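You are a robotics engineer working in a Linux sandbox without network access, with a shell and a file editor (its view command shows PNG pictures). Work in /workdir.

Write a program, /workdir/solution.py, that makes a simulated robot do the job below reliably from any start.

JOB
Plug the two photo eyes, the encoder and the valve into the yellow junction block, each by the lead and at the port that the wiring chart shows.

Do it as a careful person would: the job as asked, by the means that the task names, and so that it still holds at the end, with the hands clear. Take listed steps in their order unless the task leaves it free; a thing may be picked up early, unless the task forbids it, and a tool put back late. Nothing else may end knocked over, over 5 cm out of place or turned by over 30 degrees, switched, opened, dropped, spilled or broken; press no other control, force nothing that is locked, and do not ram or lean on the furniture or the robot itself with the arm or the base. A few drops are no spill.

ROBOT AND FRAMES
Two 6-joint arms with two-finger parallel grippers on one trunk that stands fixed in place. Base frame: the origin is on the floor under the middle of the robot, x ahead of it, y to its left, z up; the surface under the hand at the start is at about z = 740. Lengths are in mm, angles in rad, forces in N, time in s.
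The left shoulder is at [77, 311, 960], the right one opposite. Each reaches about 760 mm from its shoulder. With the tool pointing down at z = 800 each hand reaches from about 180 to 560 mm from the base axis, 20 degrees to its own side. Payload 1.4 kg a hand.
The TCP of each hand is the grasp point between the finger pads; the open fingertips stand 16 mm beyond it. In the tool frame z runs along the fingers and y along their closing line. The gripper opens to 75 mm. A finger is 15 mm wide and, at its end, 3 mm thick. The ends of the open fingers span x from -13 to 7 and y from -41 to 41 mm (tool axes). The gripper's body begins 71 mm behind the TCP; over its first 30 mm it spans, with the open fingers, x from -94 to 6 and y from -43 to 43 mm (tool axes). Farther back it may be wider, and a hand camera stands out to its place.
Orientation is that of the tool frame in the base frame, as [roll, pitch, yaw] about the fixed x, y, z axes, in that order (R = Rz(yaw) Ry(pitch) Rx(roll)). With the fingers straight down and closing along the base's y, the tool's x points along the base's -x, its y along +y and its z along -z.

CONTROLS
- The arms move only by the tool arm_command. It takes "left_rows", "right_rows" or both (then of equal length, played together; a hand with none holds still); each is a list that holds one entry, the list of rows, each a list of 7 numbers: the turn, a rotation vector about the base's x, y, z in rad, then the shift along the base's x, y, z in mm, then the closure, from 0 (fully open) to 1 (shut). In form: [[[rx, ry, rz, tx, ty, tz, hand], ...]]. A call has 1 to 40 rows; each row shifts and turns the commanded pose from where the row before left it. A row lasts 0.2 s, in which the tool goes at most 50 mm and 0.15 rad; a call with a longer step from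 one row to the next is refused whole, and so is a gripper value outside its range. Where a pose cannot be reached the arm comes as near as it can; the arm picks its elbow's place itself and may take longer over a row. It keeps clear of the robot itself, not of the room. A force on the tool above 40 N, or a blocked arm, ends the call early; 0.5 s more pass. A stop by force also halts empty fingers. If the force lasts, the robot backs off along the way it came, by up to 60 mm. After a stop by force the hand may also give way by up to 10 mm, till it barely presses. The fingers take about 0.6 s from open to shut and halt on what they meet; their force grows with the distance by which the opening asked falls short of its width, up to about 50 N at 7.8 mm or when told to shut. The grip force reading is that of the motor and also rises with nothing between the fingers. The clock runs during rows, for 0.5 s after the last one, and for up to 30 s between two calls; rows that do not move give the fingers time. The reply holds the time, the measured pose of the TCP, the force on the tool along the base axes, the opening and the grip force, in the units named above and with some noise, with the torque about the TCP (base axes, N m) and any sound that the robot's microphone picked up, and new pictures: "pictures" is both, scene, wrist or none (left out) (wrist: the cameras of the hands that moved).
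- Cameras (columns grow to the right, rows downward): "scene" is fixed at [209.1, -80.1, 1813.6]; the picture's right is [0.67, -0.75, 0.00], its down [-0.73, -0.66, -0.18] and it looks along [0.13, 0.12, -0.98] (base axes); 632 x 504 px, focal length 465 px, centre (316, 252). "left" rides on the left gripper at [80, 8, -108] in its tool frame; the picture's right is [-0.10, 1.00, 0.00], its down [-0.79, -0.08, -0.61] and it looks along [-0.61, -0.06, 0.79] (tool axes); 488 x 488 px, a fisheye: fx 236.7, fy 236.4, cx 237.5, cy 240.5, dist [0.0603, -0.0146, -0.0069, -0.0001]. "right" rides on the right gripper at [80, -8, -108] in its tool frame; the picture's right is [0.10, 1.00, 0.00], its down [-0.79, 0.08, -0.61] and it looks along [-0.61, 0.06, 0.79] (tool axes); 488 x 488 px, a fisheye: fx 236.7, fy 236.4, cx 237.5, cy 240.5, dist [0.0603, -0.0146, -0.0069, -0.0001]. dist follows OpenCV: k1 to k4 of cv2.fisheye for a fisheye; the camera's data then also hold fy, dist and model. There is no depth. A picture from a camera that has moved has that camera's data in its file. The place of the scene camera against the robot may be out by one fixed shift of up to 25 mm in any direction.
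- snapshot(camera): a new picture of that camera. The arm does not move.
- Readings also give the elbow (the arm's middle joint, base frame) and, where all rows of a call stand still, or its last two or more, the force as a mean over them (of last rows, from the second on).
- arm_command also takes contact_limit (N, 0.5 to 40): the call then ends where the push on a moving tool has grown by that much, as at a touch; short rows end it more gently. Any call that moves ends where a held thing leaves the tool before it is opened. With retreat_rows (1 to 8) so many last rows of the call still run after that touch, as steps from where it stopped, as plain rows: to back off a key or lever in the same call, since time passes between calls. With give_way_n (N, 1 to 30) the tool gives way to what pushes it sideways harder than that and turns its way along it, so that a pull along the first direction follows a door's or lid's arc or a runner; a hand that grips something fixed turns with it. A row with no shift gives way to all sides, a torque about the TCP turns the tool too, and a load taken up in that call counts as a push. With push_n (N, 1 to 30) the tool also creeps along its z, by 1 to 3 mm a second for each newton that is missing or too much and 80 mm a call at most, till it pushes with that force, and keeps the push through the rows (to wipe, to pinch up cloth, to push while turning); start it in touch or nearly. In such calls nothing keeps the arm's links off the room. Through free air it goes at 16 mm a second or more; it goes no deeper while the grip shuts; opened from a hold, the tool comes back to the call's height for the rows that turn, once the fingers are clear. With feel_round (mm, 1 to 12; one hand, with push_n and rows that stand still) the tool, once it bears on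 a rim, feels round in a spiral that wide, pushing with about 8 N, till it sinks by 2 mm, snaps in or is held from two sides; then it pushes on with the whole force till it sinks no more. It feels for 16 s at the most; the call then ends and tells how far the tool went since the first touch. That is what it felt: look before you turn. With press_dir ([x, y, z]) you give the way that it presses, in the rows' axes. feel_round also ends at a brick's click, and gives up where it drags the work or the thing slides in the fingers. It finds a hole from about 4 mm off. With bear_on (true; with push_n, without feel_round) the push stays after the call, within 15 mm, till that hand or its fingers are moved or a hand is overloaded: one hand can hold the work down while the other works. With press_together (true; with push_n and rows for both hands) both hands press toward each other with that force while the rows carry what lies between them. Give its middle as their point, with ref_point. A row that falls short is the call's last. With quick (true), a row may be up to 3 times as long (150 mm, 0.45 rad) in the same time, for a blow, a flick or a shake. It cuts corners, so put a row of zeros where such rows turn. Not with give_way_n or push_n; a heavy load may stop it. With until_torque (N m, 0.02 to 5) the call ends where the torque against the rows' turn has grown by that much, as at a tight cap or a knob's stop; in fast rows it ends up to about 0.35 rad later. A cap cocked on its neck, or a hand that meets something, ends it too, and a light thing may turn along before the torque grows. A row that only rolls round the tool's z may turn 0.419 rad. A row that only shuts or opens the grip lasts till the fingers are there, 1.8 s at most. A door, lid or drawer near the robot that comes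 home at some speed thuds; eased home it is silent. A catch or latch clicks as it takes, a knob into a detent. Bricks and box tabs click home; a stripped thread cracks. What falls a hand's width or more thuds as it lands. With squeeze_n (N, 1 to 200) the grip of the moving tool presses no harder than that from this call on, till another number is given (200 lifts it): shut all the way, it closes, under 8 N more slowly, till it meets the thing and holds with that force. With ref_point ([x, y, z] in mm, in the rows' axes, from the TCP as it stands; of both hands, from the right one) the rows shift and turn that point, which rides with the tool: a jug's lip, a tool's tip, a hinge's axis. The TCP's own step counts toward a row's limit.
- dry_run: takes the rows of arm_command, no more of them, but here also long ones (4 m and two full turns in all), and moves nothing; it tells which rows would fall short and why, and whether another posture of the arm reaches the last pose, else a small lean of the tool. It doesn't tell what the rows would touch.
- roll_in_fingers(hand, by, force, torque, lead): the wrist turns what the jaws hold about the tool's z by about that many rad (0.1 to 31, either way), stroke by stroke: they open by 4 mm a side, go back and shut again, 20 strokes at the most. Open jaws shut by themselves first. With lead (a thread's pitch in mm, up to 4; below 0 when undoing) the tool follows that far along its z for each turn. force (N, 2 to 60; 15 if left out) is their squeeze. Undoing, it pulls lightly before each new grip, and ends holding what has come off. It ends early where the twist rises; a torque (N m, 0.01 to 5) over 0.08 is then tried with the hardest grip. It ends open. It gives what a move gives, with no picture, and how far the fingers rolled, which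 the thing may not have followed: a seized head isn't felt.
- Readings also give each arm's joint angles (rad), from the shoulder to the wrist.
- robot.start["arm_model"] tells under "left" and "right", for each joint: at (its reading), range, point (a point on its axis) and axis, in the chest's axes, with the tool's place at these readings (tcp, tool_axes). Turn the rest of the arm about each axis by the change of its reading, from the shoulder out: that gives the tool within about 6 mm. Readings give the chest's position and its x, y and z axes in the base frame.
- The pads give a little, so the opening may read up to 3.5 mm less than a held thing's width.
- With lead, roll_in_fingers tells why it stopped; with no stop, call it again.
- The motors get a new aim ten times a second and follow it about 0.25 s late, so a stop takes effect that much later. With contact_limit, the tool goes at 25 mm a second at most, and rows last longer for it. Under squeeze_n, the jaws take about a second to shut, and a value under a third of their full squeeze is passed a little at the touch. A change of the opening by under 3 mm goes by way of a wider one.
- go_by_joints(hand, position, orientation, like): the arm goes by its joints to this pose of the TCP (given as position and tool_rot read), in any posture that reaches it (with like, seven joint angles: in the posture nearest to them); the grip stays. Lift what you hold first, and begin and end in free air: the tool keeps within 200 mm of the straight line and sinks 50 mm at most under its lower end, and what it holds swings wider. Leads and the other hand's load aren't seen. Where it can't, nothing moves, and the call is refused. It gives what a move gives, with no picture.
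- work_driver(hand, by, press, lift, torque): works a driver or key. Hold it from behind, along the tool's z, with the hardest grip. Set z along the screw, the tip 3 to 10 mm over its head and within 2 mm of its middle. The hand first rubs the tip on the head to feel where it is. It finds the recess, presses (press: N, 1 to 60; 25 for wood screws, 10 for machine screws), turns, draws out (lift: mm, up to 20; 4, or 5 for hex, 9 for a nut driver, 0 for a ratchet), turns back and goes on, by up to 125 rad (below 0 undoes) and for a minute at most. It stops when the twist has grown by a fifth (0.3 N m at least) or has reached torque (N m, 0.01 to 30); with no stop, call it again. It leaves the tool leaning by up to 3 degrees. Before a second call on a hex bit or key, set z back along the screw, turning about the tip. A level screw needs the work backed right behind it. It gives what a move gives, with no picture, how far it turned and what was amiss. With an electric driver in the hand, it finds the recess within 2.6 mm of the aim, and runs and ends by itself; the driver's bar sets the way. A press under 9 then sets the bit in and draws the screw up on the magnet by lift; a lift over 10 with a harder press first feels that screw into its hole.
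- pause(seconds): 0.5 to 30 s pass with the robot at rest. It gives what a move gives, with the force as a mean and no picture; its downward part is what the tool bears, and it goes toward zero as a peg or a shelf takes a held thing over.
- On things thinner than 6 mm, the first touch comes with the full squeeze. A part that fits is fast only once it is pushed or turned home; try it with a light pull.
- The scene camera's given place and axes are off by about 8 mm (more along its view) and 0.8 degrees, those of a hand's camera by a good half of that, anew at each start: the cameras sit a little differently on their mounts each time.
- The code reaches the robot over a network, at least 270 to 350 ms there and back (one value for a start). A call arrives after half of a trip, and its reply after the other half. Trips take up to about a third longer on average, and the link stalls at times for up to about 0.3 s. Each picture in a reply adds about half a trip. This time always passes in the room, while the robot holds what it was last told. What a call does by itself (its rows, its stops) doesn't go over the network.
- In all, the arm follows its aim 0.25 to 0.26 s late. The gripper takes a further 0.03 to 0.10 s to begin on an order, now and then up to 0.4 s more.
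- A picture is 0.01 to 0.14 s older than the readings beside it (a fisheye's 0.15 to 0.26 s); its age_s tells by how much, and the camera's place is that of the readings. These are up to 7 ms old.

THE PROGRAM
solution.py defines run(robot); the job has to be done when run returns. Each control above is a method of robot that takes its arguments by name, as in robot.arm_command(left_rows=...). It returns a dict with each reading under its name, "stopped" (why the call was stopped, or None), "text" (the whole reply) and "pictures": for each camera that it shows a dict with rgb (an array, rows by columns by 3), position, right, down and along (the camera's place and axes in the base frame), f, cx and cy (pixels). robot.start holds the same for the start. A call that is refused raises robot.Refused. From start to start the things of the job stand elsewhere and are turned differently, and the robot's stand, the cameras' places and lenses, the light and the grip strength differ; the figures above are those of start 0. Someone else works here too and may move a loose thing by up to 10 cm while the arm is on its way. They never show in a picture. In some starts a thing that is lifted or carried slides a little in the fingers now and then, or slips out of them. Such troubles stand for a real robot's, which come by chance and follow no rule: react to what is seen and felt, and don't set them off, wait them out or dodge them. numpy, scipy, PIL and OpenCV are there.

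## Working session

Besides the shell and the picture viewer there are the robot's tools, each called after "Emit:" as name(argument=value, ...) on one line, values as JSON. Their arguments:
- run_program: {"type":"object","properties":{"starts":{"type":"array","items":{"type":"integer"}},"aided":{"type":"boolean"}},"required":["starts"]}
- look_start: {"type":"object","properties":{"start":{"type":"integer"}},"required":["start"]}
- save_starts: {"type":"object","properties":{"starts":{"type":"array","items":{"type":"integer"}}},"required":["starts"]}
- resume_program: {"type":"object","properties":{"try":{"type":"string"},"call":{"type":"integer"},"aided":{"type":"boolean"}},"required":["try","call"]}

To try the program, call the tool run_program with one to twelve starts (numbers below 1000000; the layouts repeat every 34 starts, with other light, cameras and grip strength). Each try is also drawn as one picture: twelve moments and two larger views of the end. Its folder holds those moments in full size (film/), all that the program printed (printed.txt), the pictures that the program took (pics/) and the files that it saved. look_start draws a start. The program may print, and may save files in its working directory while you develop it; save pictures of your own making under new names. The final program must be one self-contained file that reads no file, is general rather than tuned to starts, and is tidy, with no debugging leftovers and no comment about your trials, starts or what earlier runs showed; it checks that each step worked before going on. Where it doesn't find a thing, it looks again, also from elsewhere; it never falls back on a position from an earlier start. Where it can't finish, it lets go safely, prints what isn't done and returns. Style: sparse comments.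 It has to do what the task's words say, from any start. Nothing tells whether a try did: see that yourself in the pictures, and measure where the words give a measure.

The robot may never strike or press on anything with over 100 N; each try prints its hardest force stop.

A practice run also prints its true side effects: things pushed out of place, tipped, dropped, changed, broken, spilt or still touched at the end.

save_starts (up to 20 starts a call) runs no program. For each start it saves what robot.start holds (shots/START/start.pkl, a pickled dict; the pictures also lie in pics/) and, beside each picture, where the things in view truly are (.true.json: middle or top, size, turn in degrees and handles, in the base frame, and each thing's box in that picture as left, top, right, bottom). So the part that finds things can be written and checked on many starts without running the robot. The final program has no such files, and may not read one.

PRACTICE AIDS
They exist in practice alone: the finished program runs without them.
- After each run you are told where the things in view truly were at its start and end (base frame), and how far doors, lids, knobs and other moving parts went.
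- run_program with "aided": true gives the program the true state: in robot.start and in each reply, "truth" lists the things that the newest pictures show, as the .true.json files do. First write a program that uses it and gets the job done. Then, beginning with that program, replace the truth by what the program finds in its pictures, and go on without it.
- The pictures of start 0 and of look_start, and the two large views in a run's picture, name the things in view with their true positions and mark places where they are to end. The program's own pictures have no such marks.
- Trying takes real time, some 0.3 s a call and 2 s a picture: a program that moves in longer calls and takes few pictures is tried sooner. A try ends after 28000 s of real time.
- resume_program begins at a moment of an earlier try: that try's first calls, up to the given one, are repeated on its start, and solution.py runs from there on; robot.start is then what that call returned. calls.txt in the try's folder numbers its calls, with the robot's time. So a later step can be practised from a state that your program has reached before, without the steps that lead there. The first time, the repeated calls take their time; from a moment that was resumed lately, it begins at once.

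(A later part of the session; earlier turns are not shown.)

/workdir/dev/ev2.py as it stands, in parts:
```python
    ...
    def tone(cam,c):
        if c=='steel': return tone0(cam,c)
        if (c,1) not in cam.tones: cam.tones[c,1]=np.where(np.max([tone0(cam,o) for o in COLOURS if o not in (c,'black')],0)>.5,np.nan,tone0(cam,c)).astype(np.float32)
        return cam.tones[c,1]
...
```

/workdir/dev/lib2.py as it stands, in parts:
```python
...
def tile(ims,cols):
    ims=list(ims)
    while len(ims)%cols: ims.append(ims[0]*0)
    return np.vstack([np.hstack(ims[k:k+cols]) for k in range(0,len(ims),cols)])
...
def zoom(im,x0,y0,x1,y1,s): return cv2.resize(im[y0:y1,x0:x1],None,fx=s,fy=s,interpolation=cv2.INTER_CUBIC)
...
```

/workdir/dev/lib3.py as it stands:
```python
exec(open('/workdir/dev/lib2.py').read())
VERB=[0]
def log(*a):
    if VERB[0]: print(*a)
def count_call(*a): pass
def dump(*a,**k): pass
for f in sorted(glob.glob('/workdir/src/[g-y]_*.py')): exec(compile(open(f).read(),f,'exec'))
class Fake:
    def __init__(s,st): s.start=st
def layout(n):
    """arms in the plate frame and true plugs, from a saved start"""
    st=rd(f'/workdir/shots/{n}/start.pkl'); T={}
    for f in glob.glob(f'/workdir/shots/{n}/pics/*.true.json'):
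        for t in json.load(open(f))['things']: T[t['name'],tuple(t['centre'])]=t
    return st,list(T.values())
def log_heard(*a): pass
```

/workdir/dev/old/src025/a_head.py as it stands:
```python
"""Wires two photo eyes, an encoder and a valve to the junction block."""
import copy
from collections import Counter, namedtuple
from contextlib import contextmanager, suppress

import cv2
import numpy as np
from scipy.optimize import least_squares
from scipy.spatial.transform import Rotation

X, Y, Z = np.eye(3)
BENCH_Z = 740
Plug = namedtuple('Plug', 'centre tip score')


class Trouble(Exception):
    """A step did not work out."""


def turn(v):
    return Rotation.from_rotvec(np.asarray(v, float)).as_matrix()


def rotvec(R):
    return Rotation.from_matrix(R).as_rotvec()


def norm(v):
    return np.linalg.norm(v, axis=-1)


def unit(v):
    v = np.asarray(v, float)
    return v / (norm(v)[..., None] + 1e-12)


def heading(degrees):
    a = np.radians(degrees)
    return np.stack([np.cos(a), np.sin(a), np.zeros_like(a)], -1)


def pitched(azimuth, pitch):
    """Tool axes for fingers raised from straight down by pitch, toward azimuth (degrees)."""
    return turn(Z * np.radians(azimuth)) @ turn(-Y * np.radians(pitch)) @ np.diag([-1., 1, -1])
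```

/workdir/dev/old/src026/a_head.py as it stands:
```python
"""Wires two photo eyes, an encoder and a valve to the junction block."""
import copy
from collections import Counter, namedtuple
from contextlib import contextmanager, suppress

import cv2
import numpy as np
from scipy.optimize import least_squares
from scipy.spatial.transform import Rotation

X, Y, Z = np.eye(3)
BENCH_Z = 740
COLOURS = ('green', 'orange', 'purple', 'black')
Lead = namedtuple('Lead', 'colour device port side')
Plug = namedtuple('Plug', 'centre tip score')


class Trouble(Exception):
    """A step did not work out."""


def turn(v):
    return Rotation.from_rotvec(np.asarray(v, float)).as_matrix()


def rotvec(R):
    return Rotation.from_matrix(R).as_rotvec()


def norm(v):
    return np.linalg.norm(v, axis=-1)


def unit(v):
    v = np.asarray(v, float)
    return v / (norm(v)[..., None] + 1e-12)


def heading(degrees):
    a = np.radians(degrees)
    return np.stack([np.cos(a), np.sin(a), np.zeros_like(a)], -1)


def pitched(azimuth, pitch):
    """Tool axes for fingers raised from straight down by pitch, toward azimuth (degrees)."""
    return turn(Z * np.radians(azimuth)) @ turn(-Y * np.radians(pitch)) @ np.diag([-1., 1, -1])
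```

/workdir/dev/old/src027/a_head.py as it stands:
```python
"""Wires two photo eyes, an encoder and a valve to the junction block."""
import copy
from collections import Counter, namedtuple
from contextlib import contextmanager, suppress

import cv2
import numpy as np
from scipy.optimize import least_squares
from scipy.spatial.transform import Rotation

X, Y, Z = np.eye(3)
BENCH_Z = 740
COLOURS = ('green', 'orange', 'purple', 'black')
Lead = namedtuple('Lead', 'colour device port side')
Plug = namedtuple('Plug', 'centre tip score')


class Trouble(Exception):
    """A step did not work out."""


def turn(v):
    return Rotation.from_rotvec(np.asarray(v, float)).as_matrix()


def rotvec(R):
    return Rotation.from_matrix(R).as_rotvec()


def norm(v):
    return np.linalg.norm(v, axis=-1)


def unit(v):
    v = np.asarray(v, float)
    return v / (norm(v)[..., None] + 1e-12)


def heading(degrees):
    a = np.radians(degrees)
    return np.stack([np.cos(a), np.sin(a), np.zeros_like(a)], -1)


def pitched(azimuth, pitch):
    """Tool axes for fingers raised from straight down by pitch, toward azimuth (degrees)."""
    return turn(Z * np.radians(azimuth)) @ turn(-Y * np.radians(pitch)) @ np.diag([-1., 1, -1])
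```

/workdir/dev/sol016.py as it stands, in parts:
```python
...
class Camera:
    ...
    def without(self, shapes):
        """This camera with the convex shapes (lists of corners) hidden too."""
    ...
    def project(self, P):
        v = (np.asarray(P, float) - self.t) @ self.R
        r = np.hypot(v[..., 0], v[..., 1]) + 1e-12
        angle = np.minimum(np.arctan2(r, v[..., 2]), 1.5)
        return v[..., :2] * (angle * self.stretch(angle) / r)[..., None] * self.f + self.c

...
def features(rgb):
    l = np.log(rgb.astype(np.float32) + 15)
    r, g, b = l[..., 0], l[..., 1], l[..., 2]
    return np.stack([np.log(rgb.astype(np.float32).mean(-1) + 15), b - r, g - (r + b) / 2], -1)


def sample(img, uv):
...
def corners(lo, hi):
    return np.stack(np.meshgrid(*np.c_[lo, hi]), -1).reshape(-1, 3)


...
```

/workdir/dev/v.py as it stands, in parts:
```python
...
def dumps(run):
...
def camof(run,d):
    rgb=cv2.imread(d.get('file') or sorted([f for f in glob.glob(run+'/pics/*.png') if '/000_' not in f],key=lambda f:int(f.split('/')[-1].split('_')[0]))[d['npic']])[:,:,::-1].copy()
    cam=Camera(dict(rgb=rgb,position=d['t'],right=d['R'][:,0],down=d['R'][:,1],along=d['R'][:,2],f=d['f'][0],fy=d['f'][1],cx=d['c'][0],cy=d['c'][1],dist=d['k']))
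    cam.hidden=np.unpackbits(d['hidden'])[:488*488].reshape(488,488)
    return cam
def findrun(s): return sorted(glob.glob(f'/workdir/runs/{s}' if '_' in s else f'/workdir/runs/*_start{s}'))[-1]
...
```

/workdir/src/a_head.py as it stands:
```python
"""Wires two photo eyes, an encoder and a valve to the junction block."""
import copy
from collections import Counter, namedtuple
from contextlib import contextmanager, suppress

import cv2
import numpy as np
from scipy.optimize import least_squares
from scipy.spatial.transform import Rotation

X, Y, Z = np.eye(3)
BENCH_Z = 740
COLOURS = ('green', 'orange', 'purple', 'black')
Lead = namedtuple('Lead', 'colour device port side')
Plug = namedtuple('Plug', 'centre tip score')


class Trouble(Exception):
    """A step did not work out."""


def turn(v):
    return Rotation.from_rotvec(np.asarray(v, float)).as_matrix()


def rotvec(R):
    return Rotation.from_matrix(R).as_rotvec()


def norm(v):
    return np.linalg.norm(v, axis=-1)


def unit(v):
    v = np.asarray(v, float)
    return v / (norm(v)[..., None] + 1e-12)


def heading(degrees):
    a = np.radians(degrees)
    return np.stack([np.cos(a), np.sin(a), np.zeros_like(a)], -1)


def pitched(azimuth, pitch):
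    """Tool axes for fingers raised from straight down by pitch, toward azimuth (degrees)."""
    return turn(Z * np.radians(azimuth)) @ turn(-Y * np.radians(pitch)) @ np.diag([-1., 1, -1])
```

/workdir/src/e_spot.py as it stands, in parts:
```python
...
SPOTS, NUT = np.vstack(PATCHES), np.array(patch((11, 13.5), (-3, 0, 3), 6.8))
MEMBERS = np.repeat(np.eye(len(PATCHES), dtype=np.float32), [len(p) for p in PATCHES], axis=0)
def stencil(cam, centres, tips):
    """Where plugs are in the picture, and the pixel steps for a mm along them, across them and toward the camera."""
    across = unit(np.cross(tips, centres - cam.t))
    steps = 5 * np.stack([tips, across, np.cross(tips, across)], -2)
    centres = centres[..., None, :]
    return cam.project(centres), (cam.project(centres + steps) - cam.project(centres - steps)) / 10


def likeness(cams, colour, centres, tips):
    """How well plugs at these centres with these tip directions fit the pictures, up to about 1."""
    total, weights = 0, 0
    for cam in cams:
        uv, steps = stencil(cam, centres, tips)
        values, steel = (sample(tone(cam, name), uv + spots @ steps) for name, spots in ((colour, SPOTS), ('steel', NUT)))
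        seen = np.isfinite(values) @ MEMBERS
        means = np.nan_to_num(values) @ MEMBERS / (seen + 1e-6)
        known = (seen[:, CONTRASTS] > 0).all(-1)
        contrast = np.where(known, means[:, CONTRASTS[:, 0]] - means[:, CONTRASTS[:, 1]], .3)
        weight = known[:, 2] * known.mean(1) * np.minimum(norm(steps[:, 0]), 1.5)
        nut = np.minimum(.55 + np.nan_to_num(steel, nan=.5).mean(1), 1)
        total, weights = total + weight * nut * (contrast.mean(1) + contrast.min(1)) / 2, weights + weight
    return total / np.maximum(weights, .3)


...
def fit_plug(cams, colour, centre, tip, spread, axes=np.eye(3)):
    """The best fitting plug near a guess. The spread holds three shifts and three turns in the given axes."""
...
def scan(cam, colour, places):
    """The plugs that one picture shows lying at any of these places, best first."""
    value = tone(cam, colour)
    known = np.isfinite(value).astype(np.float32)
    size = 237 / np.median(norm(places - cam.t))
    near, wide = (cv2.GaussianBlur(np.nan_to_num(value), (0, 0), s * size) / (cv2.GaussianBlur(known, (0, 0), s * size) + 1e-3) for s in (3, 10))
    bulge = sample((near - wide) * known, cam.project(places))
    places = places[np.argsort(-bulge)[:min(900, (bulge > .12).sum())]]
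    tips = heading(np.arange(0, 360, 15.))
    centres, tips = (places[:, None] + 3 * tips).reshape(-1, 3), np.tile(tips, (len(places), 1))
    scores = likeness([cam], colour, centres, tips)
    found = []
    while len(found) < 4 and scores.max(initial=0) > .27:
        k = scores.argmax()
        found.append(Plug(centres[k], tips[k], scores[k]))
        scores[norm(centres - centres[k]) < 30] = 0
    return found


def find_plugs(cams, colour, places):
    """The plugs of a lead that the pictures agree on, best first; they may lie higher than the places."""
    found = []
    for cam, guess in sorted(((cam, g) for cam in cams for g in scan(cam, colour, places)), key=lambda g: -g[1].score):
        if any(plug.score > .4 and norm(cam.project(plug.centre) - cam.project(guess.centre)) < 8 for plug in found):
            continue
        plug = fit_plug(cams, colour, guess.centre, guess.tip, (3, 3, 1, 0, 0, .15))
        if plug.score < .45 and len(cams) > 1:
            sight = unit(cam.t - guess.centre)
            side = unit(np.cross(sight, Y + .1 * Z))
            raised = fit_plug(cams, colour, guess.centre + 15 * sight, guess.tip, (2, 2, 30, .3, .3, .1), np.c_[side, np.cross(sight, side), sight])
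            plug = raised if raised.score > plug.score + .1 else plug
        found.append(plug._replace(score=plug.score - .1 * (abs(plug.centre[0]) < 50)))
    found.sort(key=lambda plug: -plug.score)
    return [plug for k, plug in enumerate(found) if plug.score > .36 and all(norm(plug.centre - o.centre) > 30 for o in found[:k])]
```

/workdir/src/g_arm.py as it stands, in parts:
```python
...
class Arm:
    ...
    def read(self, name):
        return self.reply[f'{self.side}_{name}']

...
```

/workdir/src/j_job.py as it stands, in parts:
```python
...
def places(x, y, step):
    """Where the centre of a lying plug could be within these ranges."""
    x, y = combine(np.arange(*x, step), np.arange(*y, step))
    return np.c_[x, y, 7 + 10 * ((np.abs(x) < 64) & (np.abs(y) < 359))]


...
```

View /workdir/view/a.png

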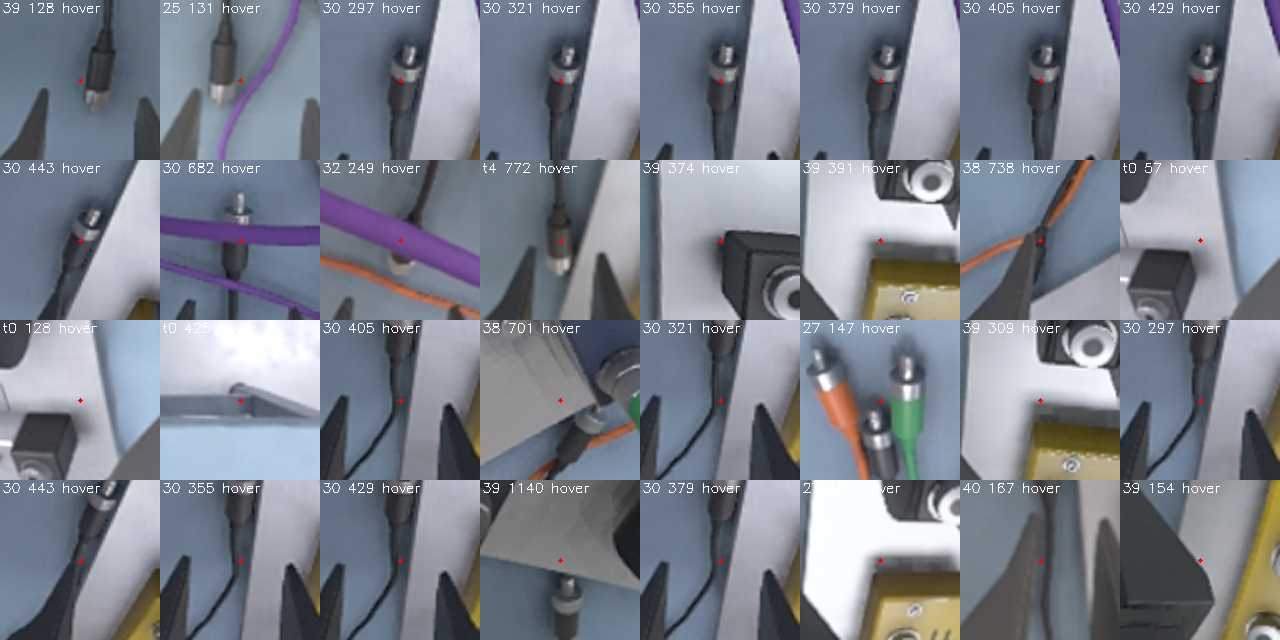

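```bash
cd /workdir; export OMP_NUM_THREADS=1; cat > dev/t61.py <<'E'
exec(open('/workdir/dev/v.py').read().split("if __name__")[0])
np.set_printoptions(precision=2,suppress=True,linewidth=220); ims=[]
for r,c,pt,h in (('027_start30',297,(74,-159,7),-90),('027_start30',443,(73,-160,7),-90),('027_start4',772,(76,-52,7),98),('027_start3',118,(54,-82,17),190),('027_start30',297,(70,-97,7),100)):
  for extra in ([],[corners((63,-359,0),(67,359,10))]):
    run=findrun(r); d=min([d for d in dumps(run) if d['tag'] in ('view','hover','near')][::-1],key=lambda d:abs(d['call']-c)); cam=camof(run,d).without(extra)
    p=fit_plug([cam],'black',np.array(pt,float),heading(float(h)),(1.5,1.5,0,0,0,.05)); uv,st=stencil(cam,p.centre,p.tip); P=uv+SPOTS@st
    v=sample(tone(cam,'black'),P); m=np.nan_to_num(v)@MEMBERS/(np.isfinite(v)@MEMBERS+1e-6); L=sample(features(cam.rgb)[...,0],P)@MEMBERS/MEMBERS.sum(0)
    print(r[-2:],c,p.centre,round(p.score,2),m,'steel %.2f'%np.nanmean(sample(tone(cam,'steel'),uv+NUT@st)),L-L[4] if not extra else '')
    if not extra:
        u,w=uv[0].astype(int); im=gam(zoom(cam.rgb,u-30,w-30,u+30,w+30,4.5)).copy()
        for (a,b),k in zip((P+.5-[u-30,w-30])*4.5,MEMBERS.argmax(1)): cv2.circle(im,(int(a),int(b)),1,(255,0,0) if k in (0,1,4,7) else (0,255,0),-1)
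        ims.append(im)
wr('a',tile(ims,5))
E
python3 dev/t61.py
```

```text
30 297 [  72.05 -155.78    7.  ] 0.49 [0.96 0.99 0.57 0.48 0.99 0.14 0.17 1.   0.61] steel 1.00 [ 0.14 -0.22  0.4   0.25  0.    0.67  0.78 -0.14  0.12]
30 297 [  73.47 -156.91    7.  ] 0.51 [0.95 0.98 0.   0.19 0.93 0.1  0.16 1.   0.09] steel 1.00 
30 443 [  72.85 -156.21    7.  ] 0.53 [1.   0.99 0.55 0.4  0.99 0.19 0.2  1.   0.56] steel 1.00 [ 0.16 -0.23  0.39  0.27  0.    0.71  0.79 -0.23  0.18]
30 443 [  72.84 -156.2     7.  ] 0.53 [1.   0.99 0.55 0.4  0.99 0.19 0.21 1.   0.56] steel 1.00 
t4 772 [ 78.49 -54.49   7.  ] 0.27 [1.   0.87 0.15 0.95 0.9  0.2  0.07 1.   0.18] steel 1.00 [-0.21  0.    0.27 -0.3   0.    0.63  0.67 -0.3   0.09]
t4 772 [ 78.49 -54.49   7.  ] 0.27 [1.   0.87 0.15 0.95 0.9  0.2  0.07 1.   0.18] steel 1.00 
t3 118 [ 51.94 -82.63  17.  ] 0.55 [1.   0.99 0.12 0.11 1.   0.02 0.   1.   0.02] steel 1.00 [ 0.08  0.01  0.62  0.65  0.    0.85  0.74 -0.05  0.6 ]
t3 118 [ 51.94 -82.63  17.  ] 0.55 [1.   0.99 0.13 0.11 1.   0.02 0.   1.   0.03] steel 1.00 
30 297 [ 70.13 -97.91   7.  ] 0.53 [0.75 0.77 0.   0.29 0.8  0.32 0.32 1.   0.28] steel 0.66 [-0.12  0.06  0.45  0.54  0.    0.34  0.47 -0.21  0.17]
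30 297 [ 69.33 -98.5    7.  ] 0.87 [0.91 0.93 0.05 0.   0.93 0.   0.   1.   0.16] steel nan /workdir/dev/t61.py:8: RuntimeWarning: Mean of empty slice
  print(r[-2:],c,p.centre,round(p.score,2),m,'steel %.2f'%np.nanmean(sample(tone(cam,'steel'),uv+NUT@st)),L-L[4] if not extra else '')
```

View /workdir/view/a.png

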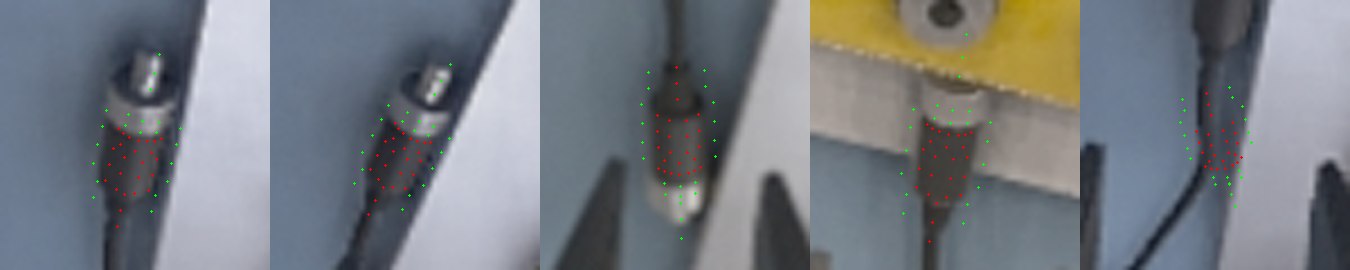

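```bash
cd /workdir; export OMP_NUM_THREADS=1; cat > dev/vq.py <<'E'
import inspect as _i
_s=open('/workdir/src/e_spot.py').read()
if 'quota' in V: _s=_s.replace("min(900, (bulge > .12).sum())","min(2500, (bulge > .1).sum())")
if 'side' in V: _s=_s.replace("(contrast.mean(1) + contrast.min(1)) / 2","(contrast.mean(1) + np.minimum(contrast[:, :2].mean(1), contrast[:, 2:].min(1))) / 2")
if 'nut' in V: _s=_s.replace("np.minimum(.55 + np.nan_to_num(steel, nan=.5).mean(1), 1)","np.minimum(.3 + np.nan_to_num(steel, nan=.5).mean(1), 1)")
if 'six' in V: _s=_s.replace("len(found) < 4","len(found) < 6").replace("norm(centres - centres[k]) < 30] = 0","norm(centres - centres[k]) < 22] = 0")
if 'plate' in V: _s=_s.replace("plug.score - .1 * (abs(plug.centre[0]) < 50)","plug.score - .1 * (abs(plug.centre[0]) < 50) - .15 * (62 < plug.centre[0] < 71.5 and plug.centre[2] < 10 and abs(plug.centre[1]) < 359)")
exec(_s)
E
(for v in quota "quota side" "quota six"; do python3 dev/ev2.py hover 1 $v vq.py; done) & (for v in "quota side nut" "quota side nut six" "quota side nut plate"; do python3 dev/ev2.py hover 1 $v vq.py; done); wait
```

```text
['quota', 'vq.py'] true 69 [0.22 0.64 0.76 0.84] by plate 21 [0.   0.   0.58 0.7 ] false 105 [0.37 0.43 0.53 0.58 0.71] miss 12 bad 36 t 35
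['quota', 'side', 'nut', 'vq.py'] true 69 [0.23 0.7  0.79 0.85] by plate 21 [0.   0.   0.68 0.73] false 105 [0.37 0.45 0.54 0.62 0.74] miss 11 bad 36 t 36
['quota', 'side', 'nut', 'six', 'vq.py'] true 69 [0.23 0.7  0.79 0.85] by plate 21 [0.   0.   0.68 0.73] false 105 [0.37 0.45 0.54 0.62 0.74] miss 11 bad 36 t 34
['quota', 'side', 'vq.py'] true 69 [0.23 0.7  0.8  0.85] by plate 21 [0.   0.   0.68 0.73] false 105 [0.39 0.5  0.56 0.63 0.74] miss 11 bad 46 t 36
['quota', 'side', 'nut', 'plate', 'vq.py'] true 69 [0.23 0.7  0.79 0.85] by plate 21 [0.   0.   0.68 0.73] false 105 [0.36 0.42 0.52 0.62 0.74] miss 11 bad 27 t 34
['quota', 'six', 'vq.py'] true 69 [0.22 0.64 0.76 0.84] by plate 21 [0.   0.   0.58 0.7 ] false 105 [0.38 0.45 0.56 0.59 0.71] miss 12 bad 42 t 36
```

```bash
cd /workdir; export OMP_NUM_THREADS=1; cat > dev/t62.py <<'E'
exec(open('/workdir/dev/v.py').read().split("if __name__")[0])
np.set_printoptions(precision=2,suppress=True,linewidth=220)
run=findrun('027_start30'); d=[d for d in dumps(run) if d['tag']=='hover' and d['call']==297][0]; cam=camof(run,d); c=np.array([73,-157,7.])
print([t for t in d['truth'] if t['name']=='black plug'])
for p in scan(cam,'black',places(*(c[:2,None]+[-120,120]),2)): print(p.centre,p.tip,round(p.score,2))
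for p in find_plugs([cam],'black',places(*(c[:2,None]+[-120,120]),2)): print(p.centre,p.tip,round(p.score,2))
for x in (71,73,75): print([round(float(likeness([cam],'black',np.array([[x,y,7.]]),heading(np.array([-90.])))[0]),2) for y in range(-164,-148,2)])
value=tone(cam,'black'); known=np.isfinite(value).astype(np.float32); size=1
near, wide = (cv2.GaussianBlur(np.nan_to_num(value), (0, 0), s * size) / (cv2.GaussianBlur(known, (0, 0), s * size) + 1e-3) for s in (3, 10))
print(sample(near-wide,cam.project(c+np.arange(-10,11,2)[:,None]*Y)))
E
python3 dev/t62.py
```

```text
[{'name': 'black plug', 'centre': [641.0, 240.0, 747.0], 'size': [14.0, 14.0, 50.0], 'yaw': 179.0, 'tilt': 90, 'foot_top_z': [740.0, 754.0]}, {'name': 'black plug', 'centre': [514.0, -257.0, 747.0], 'size': [14.0, 14.0, 50.0], 'yaw': 176.0, 'tilt': 90, 'foot_top_z': [740.0, 754.0]}]
[ 70.22 -98.1    7.  ] [-0.26  0.97  0.  ] 0.49
[  71.5 -144.4    7. ] [-0.5   0.87  0.  ] 0.44
[  72.5 -178.4    7. ] [0.5  0.87 0.  ] 0.42
[  23.12 -134.88   17.  ] [0.71 0.71 0.  ] 0.37
[  72.23 -143.04    7.23] [-0.38  0.92  0.  ] 0.54
[ 70.11 -97.8    6.91] [-0.23  0.97 -0.  ] 0.53
[  71.94 -177.05    6.56] [0.48 0.88 0.  ] 0.49
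[-0.27, -0.12, 0.18, 0.21, 0.31, 0.28, 0.23, 0.2]
[-0.4, -0.15, 0.0, 0.1, 0.27, 0.25, 0.21, 0.2]
[-0.15, 0.02, 0.12, 0.15, 0.19, 0.15, 0.13, 0.13]
[ 0.09 -0.   -0.07 -0.06  0.02  0.16  0.29  0.39  0.45  0.48  0.49]
```

```bash
cd /workdir; ls; wc -l src/*; cat build.sh
```

```text
__pycache__
build.sh
dev
pics
runs
shots
solution.py
src
start0
view
   48 src/a_head.py
   61 src/b_cam.py
  223 src/c_model.py
   40 src/d_plate.py
  101 src/e_see.py
  118 src/e_spot.py
   36 src/e_wiring.py
   67 src/f_kin.py
  163 src/g_arm.py
  246 src/h_plan.py
  501 src/j_job.py
 1604 total
#!/bin/bash
# build.sh [dev|final] [extra file]
cd /workdir
if [ "$1" = final ]; then cat src/*.py | grep -v '# dev$' > solution.py; else cat src/a_head.py dev/devlog.py $(ls src/*.py | grep -v a_head) $2 > solution.py; fi
python3 -m py_compile solution.py && wc -l solution.py
```

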